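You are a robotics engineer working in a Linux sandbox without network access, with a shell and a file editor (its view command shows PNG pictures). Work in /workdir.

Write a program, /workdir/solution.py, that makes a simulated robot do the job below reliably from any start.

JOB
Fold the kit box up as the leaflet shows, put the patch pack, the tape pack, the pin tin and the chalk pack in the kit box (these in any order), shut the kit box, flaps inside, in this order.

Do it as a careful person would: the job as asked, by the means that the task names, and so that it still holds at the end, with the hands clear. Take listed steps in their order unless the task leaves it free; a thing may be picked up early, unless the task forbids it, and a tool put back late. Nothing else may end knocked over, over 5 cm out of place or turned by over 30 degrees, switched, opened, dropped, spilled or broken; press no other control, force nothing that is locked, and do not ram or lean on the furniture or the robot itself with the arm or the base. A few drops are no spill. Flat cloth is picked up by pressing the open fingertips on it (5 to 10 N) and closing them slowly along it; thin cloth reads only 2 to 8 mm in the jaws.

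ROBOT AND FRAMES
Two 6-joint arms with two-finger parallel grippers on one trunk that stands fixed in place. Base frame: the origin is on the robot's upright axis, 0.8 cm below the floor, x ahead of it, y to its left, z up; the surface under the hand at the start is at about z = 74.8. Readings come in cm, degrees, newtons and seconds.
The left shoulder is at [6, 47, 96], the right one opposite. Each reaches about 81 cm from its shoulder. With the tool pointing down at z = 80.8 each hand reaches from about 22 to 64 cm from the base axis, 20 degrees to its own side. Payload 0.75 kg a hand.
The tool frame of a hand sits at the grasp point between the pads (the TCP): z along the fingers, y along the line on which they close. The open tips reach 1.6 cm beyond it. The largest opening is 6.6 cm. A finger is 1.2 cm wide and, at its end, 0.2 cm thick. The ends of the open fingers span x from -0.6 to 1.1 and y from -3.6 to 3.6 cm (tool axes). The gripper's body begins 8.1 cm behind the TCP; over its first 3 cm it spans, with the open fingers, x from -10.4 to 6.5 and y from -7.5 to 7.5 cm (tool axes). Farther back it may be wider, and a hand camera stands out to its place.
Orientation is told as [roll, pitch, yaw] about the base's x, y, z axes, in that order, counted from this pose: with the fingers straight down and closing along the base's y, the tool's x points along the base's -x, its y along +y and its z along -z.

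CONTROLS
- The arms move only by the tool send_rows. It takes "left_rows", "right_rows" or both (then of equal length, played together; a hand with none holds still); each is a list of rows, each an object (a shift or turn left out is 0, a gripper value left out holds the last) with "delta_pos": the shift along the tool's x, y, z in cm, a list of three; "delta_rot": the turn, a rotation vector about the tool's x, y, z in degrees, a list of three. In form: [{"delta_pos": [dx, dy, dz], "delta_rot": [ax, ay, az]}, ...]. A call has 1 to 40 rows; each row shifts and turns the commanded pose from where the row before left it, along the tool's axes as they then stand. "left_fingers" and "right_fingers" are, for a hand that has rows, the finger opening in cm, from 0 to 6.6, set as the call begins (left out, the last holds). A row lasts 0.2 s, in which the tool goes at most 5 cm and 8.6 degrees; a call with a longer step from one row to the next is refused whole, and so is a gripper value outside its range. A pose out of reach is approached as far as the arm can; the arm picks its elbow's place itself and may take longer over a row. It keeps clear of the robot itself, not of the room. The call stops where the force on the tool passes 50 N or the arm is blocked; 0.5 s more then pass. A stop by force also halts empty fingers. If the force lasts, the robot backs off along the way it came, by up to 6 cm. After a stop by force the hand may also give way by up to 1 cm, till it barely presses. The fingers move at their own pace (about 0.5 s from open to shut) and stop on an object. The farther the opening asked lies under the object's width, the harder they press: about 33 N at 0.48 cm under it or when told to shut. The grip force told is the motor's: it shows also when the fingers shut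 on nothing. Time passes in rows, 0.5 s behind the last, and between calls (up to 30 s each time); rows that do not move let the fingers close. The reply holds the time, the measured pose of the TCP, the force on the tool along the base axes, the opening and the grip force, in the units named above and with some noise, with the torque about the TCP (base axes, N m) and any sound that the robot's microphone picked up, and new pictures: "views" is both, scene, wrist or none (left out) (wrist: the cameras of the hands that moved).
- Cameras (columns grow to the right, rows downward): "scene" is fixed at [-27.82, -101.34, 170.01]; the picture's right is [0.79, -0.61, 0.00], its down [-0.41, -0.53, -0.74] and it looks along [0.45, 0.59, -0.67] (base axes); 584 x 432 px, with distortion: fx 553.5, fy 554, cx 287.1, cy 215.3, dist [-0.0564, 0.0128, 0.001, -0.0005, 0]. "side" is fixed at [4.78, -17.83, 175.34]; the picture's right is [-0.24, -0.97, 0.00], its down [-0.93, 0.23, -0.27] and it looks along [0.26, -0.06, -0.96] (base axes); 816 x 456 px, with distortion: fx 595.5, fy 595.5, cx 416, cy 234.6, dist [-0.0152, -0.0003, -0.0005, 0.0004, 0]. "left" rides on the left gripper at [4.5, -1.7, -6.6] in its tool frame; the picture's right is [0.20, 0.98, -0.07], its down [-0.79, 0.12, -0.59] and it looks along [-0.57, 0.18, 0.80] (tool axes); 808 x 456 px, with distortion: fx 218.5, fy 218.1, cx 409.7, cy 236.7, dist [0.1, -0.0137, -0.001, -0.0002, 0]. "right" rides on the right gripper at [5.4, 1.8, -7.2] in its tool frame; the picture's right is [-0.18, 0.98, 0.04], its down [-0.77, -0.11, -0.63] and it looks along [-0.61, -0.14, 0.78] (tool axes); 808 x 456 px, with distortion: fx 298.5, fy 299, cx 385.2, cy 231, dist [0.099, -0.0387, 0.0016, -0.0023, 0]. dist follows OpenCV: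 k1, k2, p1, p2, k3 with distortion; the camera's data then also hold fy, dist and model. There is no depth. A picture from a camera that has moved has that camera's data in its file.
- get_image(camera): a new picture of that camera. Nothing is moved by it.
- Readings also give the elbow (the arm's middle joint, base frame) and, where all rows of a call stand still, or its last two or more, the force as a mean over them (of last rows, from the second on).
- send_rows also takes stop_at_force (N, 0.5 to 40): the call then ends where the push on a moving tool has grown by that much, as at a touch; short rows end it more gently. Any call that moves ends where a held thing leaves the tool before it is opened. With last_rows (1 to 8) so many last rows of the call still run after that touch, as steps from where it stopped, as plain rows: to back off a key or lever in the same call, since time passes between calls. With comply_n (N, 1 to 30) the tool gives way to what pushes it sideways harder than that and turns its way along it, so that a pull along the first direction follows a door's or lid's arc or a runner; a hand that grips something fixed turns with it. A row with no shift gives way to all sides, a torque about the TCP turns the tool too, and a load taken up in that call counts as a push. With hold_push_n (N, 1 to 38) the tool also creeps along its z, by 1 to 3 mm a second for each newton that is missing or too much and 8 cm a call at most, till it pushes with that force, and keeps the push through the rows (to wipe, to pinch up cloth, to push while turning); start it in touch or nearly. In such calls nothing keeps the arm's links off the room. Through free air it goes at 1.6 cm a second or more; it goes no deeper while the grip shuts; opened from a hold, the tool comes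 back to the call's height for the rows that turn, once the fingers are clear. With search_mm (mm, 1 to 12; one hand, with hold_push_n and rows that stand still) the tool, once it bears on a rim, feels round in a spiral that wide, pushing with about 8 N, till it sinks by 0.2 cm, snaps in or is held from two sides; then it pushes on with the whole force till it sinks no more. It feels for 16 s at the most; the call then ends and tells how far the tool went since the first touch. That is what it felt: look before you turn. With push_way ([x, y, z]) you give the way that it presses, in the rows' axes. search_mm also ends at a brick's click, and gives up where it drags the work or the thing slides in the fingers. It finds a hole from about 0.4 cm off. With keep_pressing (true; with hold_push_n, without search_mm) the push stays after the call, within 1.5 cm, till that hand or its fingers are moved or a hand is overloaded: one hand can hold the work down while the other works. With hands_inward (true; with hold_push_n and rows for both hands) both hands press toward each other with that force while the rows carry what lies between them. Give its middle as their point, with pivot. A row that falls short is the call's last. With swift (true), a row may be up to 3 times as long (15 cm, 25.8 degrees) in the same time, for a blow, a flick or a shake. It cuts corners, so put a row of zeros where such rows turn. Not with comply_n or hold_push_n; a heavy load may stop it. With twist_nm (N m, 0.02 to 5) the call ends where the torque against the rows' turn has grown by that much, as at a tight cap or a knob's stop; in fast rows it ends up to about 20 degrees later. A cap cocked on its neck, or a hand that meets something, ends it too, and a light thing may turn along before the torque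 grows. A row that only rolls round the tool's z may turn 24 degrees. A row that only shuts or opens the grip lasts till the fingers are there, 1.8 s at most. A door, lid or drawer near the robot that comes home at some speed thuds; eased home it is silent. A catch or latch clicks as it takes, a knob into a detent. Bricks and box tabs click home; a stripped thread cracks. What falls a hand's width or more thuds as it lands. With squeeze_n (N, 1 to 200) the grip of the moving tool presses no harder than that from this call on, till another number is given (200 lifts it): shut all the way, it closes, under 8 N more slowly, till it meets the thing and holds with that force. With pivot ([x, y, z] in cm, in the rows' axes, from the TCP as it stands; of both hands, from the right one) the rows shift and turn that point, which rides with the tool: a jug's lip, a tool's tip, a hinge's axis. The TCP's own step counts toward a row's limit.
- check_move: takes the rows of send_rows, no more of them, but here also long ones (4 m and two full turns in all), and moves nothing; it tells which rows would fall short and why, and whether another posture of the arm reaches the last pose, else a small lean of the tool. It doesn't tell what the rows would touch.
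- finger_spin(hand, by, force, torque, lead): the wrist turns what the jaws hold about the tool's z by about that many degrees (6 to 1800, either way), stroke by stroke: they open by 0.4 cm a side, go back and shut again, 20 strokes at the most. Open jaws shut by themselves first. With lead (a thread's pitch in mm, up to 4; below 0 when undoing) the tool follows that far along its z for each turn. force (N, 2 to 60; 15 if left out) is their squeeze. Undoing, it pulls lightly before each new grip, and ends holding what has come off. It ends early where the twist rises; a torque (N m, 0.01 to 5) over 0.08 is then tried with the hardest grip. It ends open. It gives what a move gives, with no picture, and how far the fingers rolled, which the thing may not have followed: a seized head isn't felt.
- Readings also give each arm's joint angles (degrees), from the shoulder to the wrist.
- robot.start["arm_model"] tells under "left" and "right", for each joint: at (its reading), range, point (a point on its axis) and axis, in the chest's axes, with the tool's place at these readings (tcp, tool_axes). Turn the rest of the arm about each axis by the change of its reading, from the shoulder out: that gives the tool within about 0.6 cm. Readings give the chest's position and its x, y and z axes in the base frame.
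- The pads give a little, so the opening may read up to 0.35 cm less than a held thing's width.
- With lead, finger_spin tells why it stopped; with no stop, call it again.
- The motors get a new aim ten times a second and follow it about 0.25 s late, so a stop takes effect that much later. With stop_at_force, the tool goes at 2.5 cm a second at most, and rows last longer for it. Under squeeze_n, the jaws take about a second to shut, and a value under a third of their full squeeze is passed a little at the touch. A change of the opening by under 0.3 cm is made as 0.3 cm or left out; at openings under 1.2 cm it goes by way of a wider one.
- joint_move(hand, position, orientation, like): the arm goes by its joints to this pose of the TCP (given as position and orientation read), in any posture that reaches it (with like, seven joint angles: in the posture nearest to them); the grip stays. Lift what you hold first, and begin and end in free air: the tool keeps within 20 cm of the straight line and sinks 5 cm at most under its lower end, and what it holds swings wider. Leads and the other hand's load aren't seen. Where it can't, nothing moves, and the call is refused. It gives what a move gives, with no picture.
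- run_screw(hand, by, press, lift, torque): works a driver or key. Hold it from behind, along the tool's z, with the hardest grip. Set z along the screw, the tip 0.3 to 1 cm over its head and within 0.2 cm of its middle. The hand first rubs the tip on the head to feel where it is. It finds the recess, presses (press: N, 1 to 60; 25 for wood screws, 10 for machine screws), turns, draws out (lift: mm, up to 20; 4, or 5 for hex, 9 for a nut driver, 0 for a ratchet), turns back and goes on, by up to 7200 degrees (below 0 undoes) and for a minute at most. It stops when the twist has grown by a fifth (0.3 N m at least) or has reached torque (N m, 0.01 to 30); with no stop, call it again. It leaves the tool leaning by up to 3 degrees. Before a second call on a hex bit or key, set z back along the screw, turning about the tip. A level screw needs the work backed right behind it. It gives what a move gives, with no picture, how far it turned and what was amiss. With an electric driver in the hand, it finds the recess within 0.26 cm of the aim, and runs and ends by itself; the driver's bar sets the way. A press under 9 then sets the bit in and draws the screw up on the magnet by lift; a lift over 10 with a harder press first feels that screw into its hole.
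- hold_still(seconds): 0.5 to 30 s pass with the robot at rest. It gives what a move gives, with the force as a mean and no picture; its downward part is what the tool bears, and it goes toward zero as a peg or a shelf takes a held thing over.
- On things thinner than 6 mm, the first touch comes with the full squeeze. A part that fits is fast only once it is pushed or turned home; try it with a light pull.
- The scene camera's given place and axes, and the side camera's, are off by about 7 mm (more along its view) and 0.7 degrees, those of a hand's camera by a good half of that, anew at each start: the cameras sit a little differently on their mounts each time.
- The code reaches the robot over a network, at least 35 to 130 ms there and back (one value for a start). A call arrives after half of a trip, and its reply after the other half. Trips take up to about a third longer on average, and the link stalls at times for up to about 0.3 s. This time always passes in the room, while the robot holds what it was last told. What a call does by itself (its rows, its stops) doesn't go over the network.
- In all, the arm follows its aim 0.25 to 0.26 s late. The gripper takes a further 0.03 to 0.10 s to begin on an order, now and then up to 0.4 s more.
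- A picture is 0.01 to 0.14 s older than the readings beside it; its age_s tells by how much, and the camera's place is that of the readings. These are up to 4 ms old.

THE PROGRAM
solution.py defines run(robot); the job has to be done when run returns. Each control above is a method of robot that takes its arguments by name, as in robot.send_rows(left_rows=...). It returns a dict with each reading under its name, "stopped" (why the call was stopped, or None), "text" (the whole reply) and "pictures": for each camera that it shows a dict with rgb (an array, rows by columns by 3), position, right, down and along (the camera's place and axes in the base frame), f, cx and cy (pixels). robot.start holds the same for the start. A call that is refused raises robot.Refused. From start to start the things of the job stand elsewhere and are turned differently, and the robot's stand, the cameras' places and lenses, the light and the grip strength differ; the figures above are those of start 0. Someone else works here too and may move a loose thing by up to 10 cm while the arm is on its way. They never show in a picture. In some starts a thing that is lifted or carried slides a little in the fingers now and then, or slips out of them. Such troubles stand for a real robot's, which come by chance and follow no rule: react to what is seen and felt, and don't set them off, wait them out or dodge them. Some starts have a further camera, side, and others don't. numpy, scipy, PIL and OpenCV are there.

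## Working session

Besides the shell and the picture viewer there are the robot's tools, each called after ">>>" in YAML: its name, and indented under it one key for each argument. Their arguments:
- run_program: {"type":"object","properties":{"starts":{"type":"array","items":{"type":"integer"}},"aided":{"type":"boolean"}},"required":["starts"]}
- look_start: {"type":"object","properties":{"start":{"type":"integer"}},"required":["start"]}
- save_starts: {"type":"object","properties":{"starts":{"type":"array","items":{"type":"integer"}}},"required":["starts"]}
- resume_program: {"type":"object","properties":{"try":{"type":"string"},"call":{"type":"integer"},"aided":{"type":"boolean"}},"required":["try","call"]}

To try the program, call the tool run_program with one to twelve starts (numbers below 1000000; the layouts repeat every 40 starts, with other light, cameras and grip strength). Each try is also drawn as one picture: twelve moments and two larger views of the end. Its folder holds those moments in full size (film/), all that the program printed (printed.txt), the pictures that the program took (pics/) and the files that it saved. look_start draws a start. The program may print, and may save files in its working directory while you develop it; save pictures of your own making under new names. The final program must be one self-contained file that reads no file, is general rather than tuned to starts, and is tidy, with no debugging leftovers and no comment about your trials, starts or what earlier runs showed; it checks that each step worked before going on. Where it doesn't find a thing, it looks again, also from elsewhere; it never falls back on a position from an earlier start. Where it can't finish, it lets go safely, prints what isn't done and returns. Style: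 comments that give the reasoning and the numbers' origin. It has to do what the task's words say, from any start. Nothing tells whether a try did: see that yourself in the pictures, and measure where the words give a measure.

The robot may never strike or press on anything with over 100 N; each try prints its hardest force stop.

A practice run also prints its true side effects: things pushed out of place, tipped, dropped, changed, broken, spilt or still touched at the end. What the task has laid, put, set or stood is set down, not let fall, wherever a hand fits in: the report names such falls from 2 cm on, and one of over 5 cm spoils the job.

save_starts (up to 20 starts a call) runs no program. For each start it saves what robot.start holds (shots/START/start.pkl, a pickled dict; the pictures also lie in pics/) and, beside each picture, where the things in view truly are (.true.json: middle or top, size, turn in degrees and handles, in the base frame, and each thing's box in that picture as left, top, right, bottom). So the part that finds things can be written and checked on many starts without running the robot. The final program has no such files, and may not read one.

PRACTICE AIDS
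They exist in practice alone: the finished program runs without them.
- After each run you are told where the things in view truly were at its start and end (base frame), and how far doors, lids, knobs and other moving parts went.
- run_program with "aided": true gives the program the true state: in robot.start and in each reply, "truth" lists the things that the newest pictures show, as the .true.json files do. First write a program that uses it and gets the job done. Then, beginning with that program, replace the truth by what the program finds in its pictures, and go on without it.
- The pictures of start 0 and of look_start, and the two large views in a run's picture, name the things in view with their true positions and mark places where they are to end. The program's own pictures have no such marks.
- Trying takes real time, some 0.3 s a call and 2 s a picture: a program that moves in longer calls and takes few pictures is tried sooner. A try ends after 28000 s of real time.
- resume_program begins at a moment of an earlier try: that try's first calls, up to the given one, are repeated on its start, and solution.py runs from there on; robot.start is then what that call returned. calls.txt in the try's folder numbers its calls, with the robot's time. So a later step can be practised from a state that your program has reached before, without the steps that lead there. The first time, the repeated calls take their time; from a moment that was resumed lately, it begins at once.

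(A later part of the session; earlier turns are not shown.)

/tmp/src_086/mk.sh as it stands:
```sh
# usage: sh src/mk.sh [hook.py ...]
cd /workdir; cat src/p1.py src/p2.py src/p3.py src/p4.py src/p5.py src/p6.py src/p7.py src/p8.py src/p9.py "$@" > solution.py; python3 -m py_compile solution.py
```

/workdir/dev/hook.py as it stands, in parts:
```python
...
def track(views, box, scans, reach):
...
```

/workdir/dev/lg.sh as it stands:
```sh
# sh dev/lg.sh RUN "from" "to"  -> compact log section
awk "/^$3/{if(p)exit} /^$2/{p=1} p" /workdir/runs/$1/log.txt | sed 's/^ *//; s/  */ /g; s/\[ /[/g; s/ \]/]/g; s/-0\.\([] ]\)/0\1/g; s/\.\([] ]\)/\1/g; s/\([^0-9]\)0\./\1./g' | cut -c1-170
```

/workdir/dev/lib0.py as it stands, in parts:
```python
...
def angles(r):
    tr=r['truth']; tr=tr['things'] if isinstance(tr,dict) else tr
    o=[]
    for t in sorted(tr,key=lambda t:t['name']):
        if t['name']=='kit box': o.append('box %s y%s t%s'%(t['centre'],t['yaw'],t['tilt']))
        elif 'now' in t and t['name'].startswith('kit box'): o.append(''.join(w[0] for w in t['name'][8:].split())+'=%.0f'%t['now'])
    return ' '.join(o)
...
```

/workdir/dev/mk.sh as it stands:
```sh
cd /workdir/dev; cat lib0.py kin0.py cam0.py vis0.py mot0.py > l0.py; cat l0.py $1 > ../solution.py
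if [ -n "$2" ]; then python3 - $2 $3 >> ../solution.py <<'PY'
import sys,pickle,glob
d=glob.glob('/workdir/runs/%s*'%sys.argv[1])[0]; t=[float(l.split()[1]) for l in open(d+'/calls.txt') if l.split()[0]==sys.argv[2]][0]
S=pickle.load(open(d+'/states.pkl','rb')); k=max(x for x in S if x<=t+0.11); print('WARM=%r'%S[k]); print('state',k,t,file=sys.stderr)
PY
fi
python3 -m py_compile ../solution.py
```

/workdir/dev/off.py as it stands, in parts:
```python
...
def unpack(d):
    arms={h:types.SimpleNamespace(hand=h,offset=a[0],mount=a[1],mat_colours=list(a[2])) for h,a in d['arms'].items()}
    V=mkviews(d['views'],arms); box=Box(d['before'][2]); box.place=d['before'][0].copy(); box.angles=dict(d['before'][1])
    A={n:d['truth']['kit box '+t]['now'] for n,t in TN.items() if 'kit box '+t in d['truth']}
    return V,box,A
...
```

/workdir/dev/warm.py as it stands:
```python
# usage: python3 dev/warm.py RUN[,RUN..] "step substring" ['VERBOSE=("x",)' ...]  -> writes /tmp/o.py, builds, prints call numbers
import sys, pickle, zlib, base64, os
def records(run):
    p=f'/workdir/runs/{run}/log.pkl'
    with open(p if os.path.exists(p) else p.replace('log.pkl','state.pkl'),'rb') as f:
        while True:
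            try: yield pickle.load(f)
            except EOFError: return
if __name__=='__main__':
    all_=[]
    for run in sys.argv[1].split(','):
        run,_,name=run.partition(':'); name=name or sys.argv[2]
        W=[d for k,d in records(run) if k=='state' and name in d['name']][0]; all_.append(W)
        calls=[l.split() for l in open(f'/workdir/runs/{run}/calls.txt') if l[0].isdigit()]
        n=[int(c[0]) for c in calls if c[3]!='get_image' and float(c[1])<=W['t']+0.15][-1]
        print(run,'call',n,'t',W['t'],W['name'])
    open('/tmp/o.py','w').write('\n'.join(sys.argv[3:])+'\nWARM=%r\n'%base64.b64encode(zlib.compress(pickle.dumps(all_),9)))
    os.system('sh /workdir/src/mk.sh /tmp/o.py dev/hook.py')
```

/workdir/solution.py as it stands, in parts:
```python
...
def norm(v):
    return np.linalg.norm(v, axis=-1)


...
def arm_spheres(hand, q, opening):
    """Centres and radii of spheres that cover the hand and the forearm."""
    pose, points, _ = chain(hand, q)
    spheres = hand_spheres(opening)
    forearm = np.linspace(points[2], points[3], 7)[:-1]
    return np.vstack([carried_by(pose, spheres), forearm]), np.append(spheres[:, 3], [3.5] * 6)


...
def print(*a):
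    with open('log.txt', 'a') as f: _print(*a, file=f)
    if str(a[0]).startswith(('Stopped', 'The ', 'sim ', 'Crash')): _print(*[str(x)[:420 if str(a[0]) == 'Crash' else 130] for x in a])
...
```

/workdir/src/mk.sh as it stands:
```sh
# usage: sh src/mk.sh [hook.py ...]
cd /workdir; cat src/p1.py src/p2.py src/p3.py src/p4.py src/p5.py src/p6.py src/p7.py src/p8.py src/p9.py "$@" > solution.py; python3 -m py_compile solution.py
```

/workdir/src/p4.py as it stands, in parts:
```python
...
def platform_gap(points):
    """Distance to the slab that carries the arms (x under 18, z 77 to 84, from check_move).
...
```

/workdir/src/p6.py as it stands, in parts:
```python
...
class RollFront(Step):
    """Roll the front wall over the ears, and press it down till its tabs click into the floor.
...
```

```bash
cd /workdir; for s in 142 156 158 160 171 174 177 185 193; do echo == $s; awk '/^[a-z]/{step=$0} /^bringing/{exit} /^  [a-z]/ && !/moving the box|setting the/{print step ": " $0; f=1} f&&/look|find/{print; f=0}' runs/091_start$s/log.txt | sed 's/  */ /g' | cut -c1-130; done; sed -n 1,32p src/p3.py
```

```text
== 142
packing the patch pack: the box seems to have been moved
 [2040] look 0.64 [37.6 3. 15.9] d[-0.1 0. 0.1] |
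== 156
folding up the inner: a pose is out of the right hand's reach
 [652] look 0.76 [ 42.8 -20.4 -9.6] d[ 0. -0.2 -0.3] in=1(0) |
locking the front wall: the inner wall stands crosswise in the jaws
 [1362] look 0.73 [39.6 4. -7.1] d[-0.2 -0. -0.2] fr=51(51) ri=1(18) in=93(77) fs=85(84) ns=83(82) |
== 158
folding up the near wing: the panel's edge slipped off the finger
 [1410] look 0.78 [39.8 6.5 -3.3] d[-0.3 -0.7 -1.9] nw=0(0) |
folding up the near wing: the panel's edge slipped off the finger
 [1450] look 0.77 [39.8 6.1 -4.9] d[ 0.1 -0.4 -1.6] nw=0(0) |
== 160
packing the patch pack: the box seems to have been moved
 [2139] look 0.58 [37.7 3.1 16.4] d[-0. 0.2 0.2] |
== 171
locking the front wall: the inner wall stands crosswise in the jaws
 [1358] look 0.65 [38. 7.9 14.9] d[ 0. -0. 0.4] fr=51(51) ri=18(18) in=77(76) fs=85(82) ns=82(82) |
== 174
folding up the near side: a pose is out of the right hand's reach
 [554] look 0.72 [ 48.8 -17.8 7.2] d[ 0.9 0.4 -1.1] ns=69(67) |
turning in the far back ear: the tape pack is not properly between the fingers
 [997] look 0.66 [ 43.2 -26.3 -13.4] d[-0.1 0. 0.5] fs=82(81) fbe=0(0) |
turning in the near front ear: the move was stopped in row 31 (left hand): the force on the tool passed its limit at 50 N (the rea
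 [1355] look 0.63 [40.1 -2.4 6.6] d[ 0.1 -0.1 -0.1] ns=82(80) nfe=44(46) |
locking the front wall: a move fell short
 [1587] look 0.77 [39.9 -1.3 7.7] d[-0.2 0.7 0.5] fr=56(51) ri=4(28) in=96(77) fs=82(81) ns=83(83) |
packing the patch pack: the box seems to have been moved
 [2436] look 0.52 [38. 2.5 15.8] d[0.1 0. 0.2] |
== 177
locking the front wall: the inner wall stands crosswise in the jaws
 [1286] look 0.67 [40.3 5.9 -0.5] d[-0. -0.1 0.1] fr=48(51) ri=32(19) in=62(72) fs=83(81) ns=82(81) |
packing the patch pack: the box seems to have been moved
 [2051] look 0.58 [37.9 2.5 16.1] d[ 0. -0.1 0. ] |
== 185
folding up the near side: the panel's edge slipped off the finger
 [268] look 0.86 [ 35.2 -14.8 -43.5] d[-0.1 0.2 0.1] ns=4(7) |
folding up the near side: the panel's edge slipped off the finger
 [313] look 0.87 [ 35.2 -14.6 -43.2] d[-0.1 0.1 0.3] ns=7(10) |
folding up the near side: the panel's edge slipped off the finger
 [359] look 0.87 [ 35.2 -14.6 -43.1] d[0. 0. 0.2] ns=10(12) |
folding up the near side: the panel's edge slipped off the finger
 [402] look 0.86 [ 35.1 -14.5 -42.8] d[-0.1 0.1 0.2] ns=13(13) |
locking the front wall: a move fell short
 [1536] look 0.70 [38.6 -2.1 -2.1] d[ 0.3 0.1 -1.9] fr=53(51) ri=37(33) in=65(76) fs=84(80) ns=83(84) |
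packing the patch pack: the box seems to have been moved
 [2421] look 0.54 [35.9 0.7 16.7] d[-0. -0. 0.2] |
== 193
turning in the far back ear: the tape pack is not properly between the fingers
 [846] look 0.85 [ 40.6 -27. -7.7] d[ 0.1 -0. 0.2] fs=86(82) fbe=0(1) |
packing the patch pack: the box seems to have been moved
 [2168] look 0.65 [30.2 -0. 1.8] d[-0. 0. -0.] |
# ---------------------------------------------------------------- pictures

def arm_spheres(hand, q, opening):
    """Centres and radii of spheres that cover the hand and the forearm."""
    pose, points, _ = chain(hand, q)
    spheres = hand_spheres(opening)
    forearm = np.linspace(points[2], points[3], 7)[:-1]
    return np.vstack([carried_by(pose, spheres), forearm]), np.append(spheres[:, 3], [3.5] * 6)


def camera_mount(reply, hand):
    """The hand camera's pose in the hand's axes, as the robot tells it."""
    picture = reply["pictures"][hand]
    point, axes = read_pose(reply, hand)
    camera_axes = np.column_stack([picture["right"], picture["down"], picture["along"]])
    return (picture["position"] - point) @ axes, Rotation.from_matrix(axes.T @ camera_axes).as_matrix()


def sample(image, pixels):
    """Values of an image at an array of pixel positions (0 outside)."""
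    shape = pixels.shape[:-1] + image.shape[2:]
    if not pixels.size:
        return np.zeros(shape)
    return cv2.remap(image, np.float32(pixels).reshape(len(pixels), -1, 2), None, cv2.INTER_LINEAR).reshape(shape)


class View:
    """A hand camera's picture, freed of its lens distortion."""

    def __init__(self, drive, hand):
        picture = drive.reply["pictures"][hand]
        self.arm, self.q = drive.arms[hand], drive.joints(hand)
```

```bash
cd /workdir; sh src/mk.sh; cat > /tmp/a.py <<'E'
exec(open('/workdir/solution.py').read())
np.set_printoptions(precision=1,suppress=True)
for L,R,w in [((-50,55,56,-1,66,-57),(59,27,90,-12,38,13),.9),((-50,47,52,-1,78,-57),(59,25,89,-11,41,12),6.6),((-51,52,64,3,61,-55),(62,27,91,-16,40,14),.9),((-50,55,56,-1,66,-57),(66,33,90,-28,35,-11),.9)]:
    a,b=arm_spheres('left',np.radians(L),w),arm_spheres('right',np.radians(R),0)
    D=norm(a[0][:,None]-b[0])-a[1][:,None]-b[1]
    print([(int(i),int(j),round(D[i,j],1)) for i,j in zip(*np.unravel_index(np.argsort(D,axis=None)[:4],D.shape))])
b=arm_spheres('right',np.radians((73,41,81,-34,39,4)),0); g=platform_gap(b[0])-b[1]; print(g.argmin(),g.min(),b[0][g.argmin()], b[0][-7:])
E
python3 /tmp/a.py; grep -n -A8 "^def platform_gap" src/p4.py; grep -h "would meet the other\|robot's body" runs/0[5-8]*/log.txt | sed 's/approached as far as the arm can//; s/  */ /g' | cut -c1-300 | head; for s in 156 171 177; do sh dev/lg.sh 091_start$s locking zzz | sed '/crosswise/q' | tail -11 | awk '!/^w/ || /=/' | cut -c1-100; done
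```

```text
[(22, 4, np.float64(1.4)), (10, 4, np.float64(1.5)), (7, 13, np.float64(3.0)), (7, 16, np.float64(3.2))]
[(10, 4, np.float64(0.2)), (9, 4, np.float64(0.5)), (22, 4, np.float64(1.8)), (7, 12, np.float64(2.1))]
[(22, 4, np.float64(1.2)), (10, 4, np.float64(1.9)), (21, 4, np.float64(3.3)), (1, 16, np.float64(4.1))]
[(7, 16, np.float64(1.9)), (7, 13, np.float64(2.4)), (7, 15, np.float64(2.7)), (6, 16, np.float64(2.8))]
0 0.013597329623219245 [20.2  3.3 87.7] [[ 29.6   5.6  82.2]
 [ 13.1 -23.9 114.7]
 [ 14.3 -19.8 112.1]
 [ 15.5 -15.8 109.4]
 [ 16.8 -11.7 106.8]
 [ 18.   -7.7 104.1]
 [ 19.3  -3.6 101.5]]
250:def platform_gap(points):
251-    """Distance to the slab that carries the arms (x under 18, z 77 to 84, from check_move).
252-
253-    The robot keeps its command clear of it, and that of a pressing hand lies 2 cm below the hand.
254-    """
255-    ahead, off_level = points[..., 0] - 18.7, np.abs(points[..., 2] - 81.5) - 4.5
256-    return np.where((ahead > 0) & (off_level > 0), np.hypot(ahead, off_level), np.maximum(ahead, off_level))
257-
258-
 [73] right hand out of reach, : row 31 (row 31: the arm would meet the robot's body; short by 0.5 cm and 3.0 degrees) ('l', array([-34., -19., 99., 0., 100., -44.]), 'aim', array([-34., -19., 99., -0., 100., -44.])) ('r', array([ 11., -57., 160., 2., 45., 158.]), 'aim', array([ 13., -60., 161., -1.
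 [1334] left hand out of reach, : row 4 (row 4: the arm would meet the other arm; short by 1.8 cm and 0.0 degrees) ('l', array([-44., 43., 74., 4., 67., -38.]), 'aim', array([-44., 36., 69., 4., 79., -38.])) ('r', array([ 67., 46., 57., -6., 44., -15.]), 'aim', array([ 67., 46., 57., -6., 44., -15.]
 [1338] left hand out of reach, : row 2 (row 2: the arm would meet the other arm; short by 2.2 cm and 1.0 degrees) ('l', array([-44., 42., 74., 4., 68., -38.]), 'aim', array([-44., 36., 69., 4., 80., -38.])) ('r', array([ 67., 46., 57., -6., 44., -15.]), 'aim', array([ 67., 46., 57., -6., 44., -15.]
 [1341] left hand out of reach, : row 2 (row 2: the arm would meet the other arm; short by 2.3 cm and 1.0 degrees) ('l', array([-44., 42., 74., 4., 68., -38.]), 'aim', array([-44., 36., 69., 4., 80., -38.])) ('r', array([ 67., 46., 57., -6., 44., -15.]), 'aim', array([ 67., 46., 57., -6., 44., -15.]
 [1342] left hand out of reach, : row 1 (row 1: the arm would meet the other arm; short by 2.2 cm and 0.0 degrees) ('l', array([-44., 42., 74., 4., 69., -38.]), 'aim', array([-24., -25., 115., 5., 92., -25.])) ('r', array([ 67., 46., 57., -6., 44., -15.]), 'aim', array([ 67., 46., 57., -6., 44., -15
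 [1451] right hand out of reach, : row 1 (row 1: the arm would meet the robot's body; short by 0.9 cm and 1.0 degrees) ('l', array([-44., 34., 97., 2., 50., -50.]), 'aim', array([-44., 34., 97., 2., 50., -50.])) ('r', array([ 70., 49., 66., 3., 31., 148.]), 'aim', array([ 70., 49., 66., 3., 31., 148
 [1640] right hand out of reach, : row 1 (row 1: the arm would meet the robot's body; short by 0.8 cm and 1.0 degrees) ('l', array([-44., 33., 99., 2., 49., -50.]), 'aim', array([-44., 33., 98., 2., 49., -50.])) ('r', array([ 71., 50., 64., 3., 31., 148.]), 'aim', array([ 71., 50., 64., 3., 32., 148
 [1730] right hand out of reach, : row 1 (row 1: the arm would meet the robot's body; short by 0.8 cm and 1.0 degrees) ('l', array([-43., 33., 100., 2., 48., -49.]), 'aim', array([-43., 32., 100., 2., 48., -49.])) ('r', array([ 71., 51., 62., 2., 33., 149.]), 'aim', array([ 71., 51., 61., 3., 33., 1
 [1975] right hand out of reach, : row 1 (row 1: the arm would meet the robot's body; short by 1.2 cm and 1.0 degrees) ('l', array([-42., 32., 100., 2., 48., -47.]), 'aim', array([-42., 32., 100., 2., 48., -48.])) ('r', array([ 71., 53., 58., 2., 34., 150.]), 'aim', array([ 71., 53., 57., 2., 35., 1
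 [2071] right hand out of reach, : row 1 (row 1: the arm would meet the robot's body; short by 1.1 cm and 1.0 degrees) ('l', array([-41., 31., 102., 2., 47., -47.]), 'aim', array([-41., 32., 101., 2., 48., -47.])) ('r', array([ 71., 55., 54., 2., 37., 150.]), 'aim', array([ 71., 55., 54., 1., 37., 1
m l [3 6.9 6.8] e[0 0 .1] F[0 0 1] w4.22/0 t-48.1 
m l [3.4 6.7 5.6] e[.4 0 .2] F[-2 2 3] w4.62/0 t-45.2 in=71
m l [3.2 6.7 5] e[.2 .2 .4] F[-4 2 2] w4.22/0 t-30.1 in=90
m l [3.2 6.6 4.4] e[.2 .1 .3] F[-4 2 4] w3.91/0 t-22.3 in=101
m l [3.2 6.4 3.9] e[.2 -.1 .2] F[-3 3 4] w3.63/0 t-15.3 fr=90 ri=5 in=110 ns=86
m l [3.2 6.5 3.4] e[.2 -.1 .2] F[-4 3 4] w3.35/0 t-5.4 ri=7 in=121 ffe=90 nfe=90
m l [3.2 6.7 2.8] e[.2 -.2 .3] F[1 0 7] w2.76/0 t-.6 ri=14 in=128
m l [2.9 6.8 1.7] e[-.1 -.3 0] F[-2 0 2] w2.54/7 t-.3 ri=24 fs=87
m l [2.8 7.1 1.7] e[-.2 -.4 0] F[6 -6 -1] w1.77/7 t-.1 ri=38
m l [2.7 7.2 1.7] e[-.3 -.7 0] F[5 -8 -2] w1.74/6 t-.2 in=125
the inner wall stands crosswise in the jaws
m l [3.1 6.6 4.7] e[.1 .1 0] F[-3 4 3] w4.22/0 t-30.0 in=95
m l [3.2 6.3 4.4] e[.2 -.1 .3] F[-2 2 5] w3.96/1 t-22.3 fr=89 in=100 nfe=99
m l [3.1 6.2 4.2] e[.1 -.3 .6] F[-2 3 8] w3.66/0 t-15.6 ri=6 in=103 ns=85
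m l [3.2 6.4 3.6] e[.2 -.2 .5] F[-3 3 7] w3.37/0 t-5.4 ri=11 in=115 nfe=92
m l [3.2 6.5 3.4] e[.2 -.4 .9] F[-6 5 14] w2.97/9 t-.8 ri=14 in=119 ffe=89
w l [3.2 6.6 2.9] e[.2 -.3 .4] F[-2 3 7] w2.77/0 t-.2 in=127 fs=86
m l [3.2 6.8 2.7] e[.2 -.3 1] F[-3 3 18] w2.48/5 t-.5 ri=21
w l [3.3 6.8 2.2] e[.3 -.3 .5] F[1 0 9] w2.38/2 t-.4 ri=27
m l [3.3 7.1 2.2] e[.3 -.4 .5] F[3 -5 1] w1.78/11 t-.7 ri=37 in=124
m l [3.2 7.2 2.2] e[.2 -.7 .5] F[5 -10 -2] w1.72/5 t-.9 
the inner wall stands crosswise in the jaws
m l [3.1 6.7 7] e[.1 -.2 .3] F[1 1 2] w4.19/0 t-48.1 fr=91
m l [3.3 6.8 5.5] e[.3 .1 .1] F[-2 2 2] w4.59/0 t-45.2 fr=87 in=75
m l [3.2 6.6 4.7] e[.2 .1 0] F[-4 4 2] w4.19/0 t-30.1 ri=3 in=97
m l [3.2 6.3 4.6] e[.2 -.2 .4] F[-2 3 12] w3.96/1 t-22.3 fr=91 ffe=101
m l [3 6.5 3.5] e[0 0 -.1] F[-1 0 3] w3.60/0 t-15.3 ri=6 in=119 fs=84 ffe=91 nfe=89
m l [3 6.5 3.2] e[0 -.1 .1] F[-7 4 8] w3.40/2 t-5.1 ri=11 ns=84
m l [3 6.7 3.1] e[0 -.2 .6] F[-5 5 12] w2.90/7 t-.4 ri=19
m l [3.2 6.9 2.2] e[.2 -.2 .5] F[1 0 11] w2.51/5 t-.3 ri=29 in=124
m l [3.2 7.3 2] e[.2 -.2 .3] F[4 -4 1] w1.72/8 t-.2 ri=41 ns=87
m l [3.2 7.3 2] e[.2 -.6 .3] F[7 -7 0] w1.72/5 t-.5 
the inner wall stands crosswise in the jaws
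```

```bash
cd /workdir; sed -n '/^def seems_moved/,/^# ---/p' src/p4.py; sed -n '/^class Outline/,/^def search_place/p' src/p4.py | head -70; sed -n 1,14p dev/t10.py | cut -c1-260
```

```text
def seems_moved(view, box):
    """Whether a view shows the box clearly better at some other place than at the known one."""
    here, score = box.place, outline_score([view], box, 0.6)
    outline = view.pixels(carried_by(box.pose(), silhouette(view, box)[1]))
    if score > 0.22 * sample(view.clear, outline).sum():
        return False
    search_place([view], box, 12, 30)
    better = outline_score([view], box, 0.6) > 2 * score + 12 and norm((box.place - here) * (1, 1, 0.2)) > 1.5
    box.place = here
    return better


def refit(views, box, creases=()):
    """Fit the box's place and some creases that are roughly known; returns the share that fits."""
    place, angles = box.place, dict(box.angles)

    def apply(x):
        box.place = place + x[:3]
        box.angles.update({name: angles[name] + change for name, change in zip(creases, x[3:])})

    return fit_edges(views, box, apply, np.array([0.7, 0.7, 2] + [3] * len(creases)), (3, 2, 1.3, 0.8, 0.6))


def track(views, box, scans, reach):
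    """Find the box's place, then the best of each scan's combinations of angles, and refit them all."""
    creases = [name for scan in scans for name in scan]
    creases += [name for name in PANELS if hangs_on(name, ["back"]) and box.angles[name] > 15 and name not in creases]
    search_place(views, box, reach, 3 + 3 * reach, [name for scan in scans for name in scan if np.ptp(scan[name]) > 45])
    for scan in scans:
        scores, expected = {}, np.array([box.angles[name] for name in scan])
        for angles in product(*scan.values()):   # a hidden panel keeps the angle that is expected
            box.angles.update(zip(scan, angles))
            scores[angles] = sum(agreement(view, box) for view in views) - 0.03 * np.abs(angles - expected).sum()
        box.angles.update(zip(scan, max(scores, key=scores.get)))
    return refit(views, box, creases)


# ---------------------------------------------------------------- finding the things, mapping the table
# best places / strains of steps for logged states: python3 dev/t10.py 'glob' "step substr" ...
exec(open('/workdir/dev/off.py').read())
H=open('/workdir/dev/hook.py').read(); exec(H[H.index('def load_scene'):H.index('_carry = ')])
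def state(run,name):
    W=[d for k,d in records(run) if k=='state' and name in d['name']]
    W=W[0] if W else [d for k,d in records(run) if k=='state'][0]
    S=Scene(); load_scene(S,W); return S,W
if __name__=='__main__':
  for run in sorted(os.path.basename(p) for g in sys.argv[1].split(',') for p in glob.glob('/workdir/runs/'+g)):
    try: S,W=state(run,'far side')
    except IndexError: continue
    A=dict(S.box.angles); out=[]
    for st in STEPS:
        if any(x in st.name for x in sys.argv[2:]):
```

```bash
cd /workdir; sed -n '1,/^def calibrate/p' src/p4.py; cat dev/off.py | cut -c1-220
```

```text
# ---------------------------------------------------------------- finding the box

def contours(view, box, among=slice(None)):
    """The edge samples at which a panel ends for this camera, their outward ways, and the eye."""
    numbers = np.arange(len(EDGE_POINT))[among]
    points, normals, faces = (part[among] for part in folded_edges(box.angles))
    eye = box.to_box(view.pose()[0])
    rays = unit(points - eye)
    outward = unit(np.cross(np.cross(normals, faces), rays))
    outward *= np.sign(np.sum(outward * (normals + faces), axis=1))[:, None]
    keep = np.sum(normals * rays, axis=1) * np.sum(faces * rays, axis=1) < 0
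    return numbers[keep], points[keep], outward[keep], eye


def silhouette(view, box, among=slice(None)):
    """Those of the contours that have no card beside them."""
    numbers, points, outward, eye = contours(view, box, among)
    keep = np.isinf(first_card_hit(box.angles, eye, points + 0.55 * outward))
    return numbers[keep], points[keep], outward[keep]


def outline_contrast(view, pose, points, outward, width):
    """How much warmer the picture is just inside an outline than outside, for each box pose."""
    inside, outside = (view.pixels(carried_by(pose, points + outward * way)) for way in (-width, width))
    fall = sample(view.marks["warmth"], inside) - sample(view.marks["warmth"], outside)
    return (sample(view.clear, inside) * sample(view.clear, outside) * np.clip(fall, -0.2, 0.5)).sum(axis=-1)


def search_place(views, box, reach, degrees, unsure=()):
    """Move the box to the place within reach that suits the pictures best, coarse to fine.

    Panels that hang on one of the `unsure` creases have no say.
    """
    sure = np.flatnonzero(np.array([not hangs_on(name, unsure) for name in PANELS])[EDGE_PANEL])
    while reach > 0.5:
        shifts = np.linspace(-reach, reach, 15)
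        changes = np.array(list(product(shifts, shifts, np.linspace(-degrees, degrees, 17))))
        poses, among = place_pose(box.place + changes, box.table), sure[::3 if reach > 3 else 1]
        scores = sum(outline_contrast(view, poses, *silhouette(view, box, among)[1:], max(reach / 8, 0.25))
                     for view in views)
        box.place = box.place + changes[np.argmax(scores - norm(changes / (reach, reach, degrees)))]
        reach, degrees = reach / 4, degrees / 4


def agreement(view, box):
    """Evidence for the box's shape: contours that show count for it, those that do not count against it.

    In front of other card, a contour shows only as a change of brightness.
    """
    _, points, outward, eye = contours(view, box)
    behind = (first_card_hit(box.angles, eye, points + 0.4 * outward) - 1) * norm(points - eye)
    across = points[:, None] + outward[:, None] * np.linspace(-0.3, 0.3, 5)[:, None]
    pixels = view.pixels(carried_by(box.pose(), across))
    warmth, shade = sample(view.marks["warmth"], pixels), sample(view.marks["shade"], pixels)
    change = np.minimum(np.ptp(shade, axis=1), 0.4)
    evidence = np.where(np.isinf(behind), np.clip(warmth[:, 0] - warmth[:, -1], change / 2, 0.4), change)
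    on_mat = sample(np.uint8(view.marks["mat"]), pixels)[:, 0]
    telling = (behind > 0.7) & sample(view.clear, pixels).all(axis=1)
    # Rims that line up, as those of a panel seen edge-on do, share the one contour that shows.
    sights = np.hstack([unit(points - eye) * norm(eye), 0.4 * outward])[telling]
    crowding = np.maximum(0, 1 - cdist(sights, sights) / 0.7).sum(axis=1)
    return np.sum((evidence - 0.18 - 0.2 * on_mat)[telling] / crowding)


def match_edges(view, box, reach):
    """Across the expected outline, find the steepest fall of warmth within `reach` degrees."""
    numbers, points, outward = silhouette(view, box)
    expected = view.pixels(carried_by(box.pose(), points))
    rim = np.cross(outward, points - box.to_box(view.pose()[0]))
    across = unit(view.pixels(carried_by(box.pose(), points + unit(rim) * 0.05)) - expected)[:, ::-1] * (-1, 1)
    pixels = np.radians(reach) * view.focal[0]
    steps = np.arange(-round(pixels) - 1.5, round(pixels) + 1.6, 0.5)
    lines = expected[:, None] + across[:, None] * steps[:, None]
    profile = sample(view.marks["warmth"], lines)
    fall = (profile[:, :-4] - profile[:, 4:]) * sample(view.clear, lines)[:, 2:-2]
    best = (fall * (1 - 0.4 * (steps[2:-2] / pixels) ** 2))[:, 1:-1].argmax(axis=1)
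    before, peak, after = (fall[np.arange(len(best)), best + i] for i in range(3))
    found = steps[best + 3] + 0.25 * np.clip((before - after) / np.minimum(before - 2 * peak + after, -1e-6), -2, 2)
    good = (peak > 0.12) & (np.minimum(before, after) > 0) & (np.abs(found) < pixels - 0.3)
    return numbers[good], (expected + across * found[:, None])[good], across[good]


def fit_edges(views, box, apply, spread, reaches):
    """Adjust some unknowns, of the given prior spread, till the model's outline lies on the seen one.

    Returns the share of the outline in view that then has an edge within 1.5 pixels.
    """
    x = np.zeros(len(spread))

    def misses(values):
        apply(values * spread)
        points = carried_by(box.pose(), folded_edges(box.angles)[0])
        return np.concatenate([np.sum((view.pixels(points[numbers]) - seen) * across, axis=1)
                               for view, (numbers, seen, across) in zip(views, matches)])

    for reach in reaches:
        matches = [match_edges(view, box, reach) for view in views]
        miss = misses(x)
        slopes = np.column_stack([(misses(x + step) - miss) / 0.01 for step in np.eye(len(x)) * 0.01])
        change, noise = np.zeros(len(x)), reach * 1.2   # pixels; wrong matches lie farther off
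        for _ in range(4):
            weighted = slopes.T / (noise ** 2 + (miss + slopes @ change) ** 2) / 4
            change = -np.linalg.solve(weighted @ slopes + np.eye(len(x)), weighted @ miss + x)
        x += change
        miss = misses(x)
    in_view = sum(sample(view.clear, view.pixels(carried_by(box.pose(), silhouette(view, box)[1]))).sum()
                  for view in views)
    return np.sum(np.abs(miss) < 1.5) / max(in_view, 60)


def calibrate(views, box, arms):
# offline helpers: load src + pickled views
import pickle,types,sys,glob,time,os
for p in '123456789':
    if os.path.exists(f'/workdir/src/p{p}.py'): exec(compile(open(f'/workdir/src/p{p}.py').read(),f'/workdir/src/p{p}.py','exec'))
np.set_printoptions(precision=2,suppress=True,linewidth=170)
def mkviews(D,arms):
    V=[]
    for d in D:
        v=View.__new__(View); v.__dict__.update(d); v.arm=arms[d['arm']]
        if v.rgb.ndim<3: v.rgb=cv2.imdecode(v.rgb,1); v.clear=cv2.imdecode(v.clear,0)
        v.note_mat()
        V.append(v)
    return V
def survey(st):
    D,M,T=pickle.load(open(f'/workdir/runs/044_start{st}/views.pkl','rb'))
    arms={h:types.SimpleNamespace(hand=h,offset=np.zeros(6),mount=M[h],mat_colours=[]) for h in HANDS}
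    return mkviews(D,arms),arms,T
def tile(ims,cols,name='m'):
    ims=list(ims); ims+=[ims[0]*0]*(-len(ims)%cols)
    cv2.imwrite(f'/workdir/pics/{name}.png',np.vstack([np.hstack(ims[k:k+cols]) for k in range(0,len(ims),cols)])[...,::-1])
ST=(40,53,44,66,74,51)
_solve=Arm.solve
def solve(self,pose):
    q,room=inverse(self.hand,pose)
    if room<-0.5: print('  REACH',np.degrees(q).round(),pose[0],[f.name for f in __import__('traceback').extract_stack()[-7:-2]])
    return _solve(self,pose)
Arm.solve=solve
_plan=Carrier.plan
def plan(self):
    p=_plan(self)
    if os.environ.get('V'): print(' plan',self.name,p.hand,p.pick[0],p.pick[1][:,2],p.target,round(p.strain,1))
    return p
Carrier.plan=plan
_travel=Pilot.travel
def travel(self,hand,pose,fingers=None):
    try: _travel(self,hand,pose,fingers)
    except Setback:
        for q in (self.drive.arms[hand].q,inverse(hand,pose)[0]):
            c,r=arm_spheres(hand,q,OPEN); S=self.scene; G=np.array([S.room.gap(c),S.card_and_things().query(c)[0],c[:,2]-S.box.table])-r
            print(' WAY',G.min(1),G.argmin(1),round(self.gap(hand,[q],OPEN),1),round(self.route(hand,pose,OPEN)[0],1))
        raise
Pilot.travel=travel
sys.path.insert(0,'/workdir/dev')
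from warm import records
TN = {'front': 'front wall', 'rim': 'wall top', 'inner': 'inner wall', 'back': 'back wall', 'lid': 'lid', 'tuck': 'lid flap'}
for a, b in (('far', 'left'), ('near', 'right')):
    TN.update({a + ' side': b + ' side', a + ' front ear': b + ' front ear', a + ' back ear': b + ' back ear', a + ' wing': b + ' lid wing'})
def short(n): return ''.join(w[0] for w in n.split()) if ' ' in n else n[:2]
def unpack(d):
    arms={h:types.SimpleNamespace(hand=h,offset=a[0],mount=a[1],mat_colours=list(a[2])) for h,a in d['arms'].items()}
    V=mkviews(d['views'],arms); box=Box(d['before'][2]); box.place=d['before'][0].copy(); box.angles=dict(d['before'][1])
    A={n:d['truth']['kit box '+t]['now'] for n,t in TN.items() if 'kit box '+t in d['truth']}
    return V,box,A
def drawn(v,box,scale=0.6,outline=True):
    im=v.rgb.copy(); im[v.clear==0]//=2
    if outline:
        for p in v.pixels(carried_by(box.pose(),silhouette(v,box)[1])): cv2.circle(im,tuple(np.clip(p,-999,9999).astype(int).tolist()),2,(255,0,255),-1)
    return cv2.resize(im,None,fx=scale,fy=scale,interpolation=cv2.INTER_AREA)
```

```bash
cd /workdir; cat > /tmp/a.py <<'E'
exec(open('/workdir/dev/off.py').read())
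for run in ('091_start136','091_start174','091_start185','091_start156','091_start171','091_start177'):
  for k,d in records(run):
    if k=='look' and 'locking' in d['step'] and d['creases']:
        V,box,A=unpack(d)
        if A['front']>80: continue
        box.angles.update({'front':51,'rim':30,'inner':75,'far side':83,'near side':83}); p=box.place.copy()
        s=track(V,box,RollFront.scans,2.5)
        print(run,int(d['t']),round(s,2),box.place-p,[(round(box.angles[n]),round(A[n])) for n in ('front','rim','inner')])
E
python3 /tmp/a.py
```

```text
091_start136 1301 0.74 [ 0.5   0.12 -0.14] [(51, 52), (38, 32), (66, 76)]
091_start136 1769 0.75 [-0.03 -1.31 -2.52] [(51, 52), (38, 44), (77, 71)]
091_start136 1956 0.0 [-0.43 -0.27 -8.09] [(20, 46), (60, 48), (95, 64)]
091_start136 1970 0.0 [-0.88  0.8  -4.88] [(90, 46), (85, 48), (80, 64)]
091_start136 2488 0.74 [-0.08 -1.5  -2.91] [(51, 52), (40, 50), (77, 66)]
091_start136 2528 0.73 [ 0.21 -2.2  -0.09] [(51, 52), (39, 49), (78, 66)]
091_start136 2828 0.0 [ 0.32 -0.35 -8.01] [(75, 49), (0, 54), (95, 61)]
091_start136 2842 0.01 [ 0.63 -0.63 -8.41] [(90, 49), (85, 54), (80, 61)]
091_start136 3365 0.72 [ 0.19 -0.89  0.09] [(50, 52), (39, 49), (77, 67)]
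091_start174 1587 0.76 [-0.22  0.71  0.55] [(55, 52), (20, 28), (82, 78)]
091_start185 1536 0.71 [ 0.04  0.07 -1.35] [(53, 52), (38, 34), (66, 76)]
091_start156 1362 0.73 [-0.23 -0.   -0.21] [(50, 52), (18, 18), (77, 77)]
091_start171 1358 0.66 [ 0.02 -0.    0.45] [(52, 51), (18, 18), (78, 76)]
091_start177 1286 0.68 [-0.05 -0.1   0.06] [(49, 52), (32, 20), (62, 73)]
```

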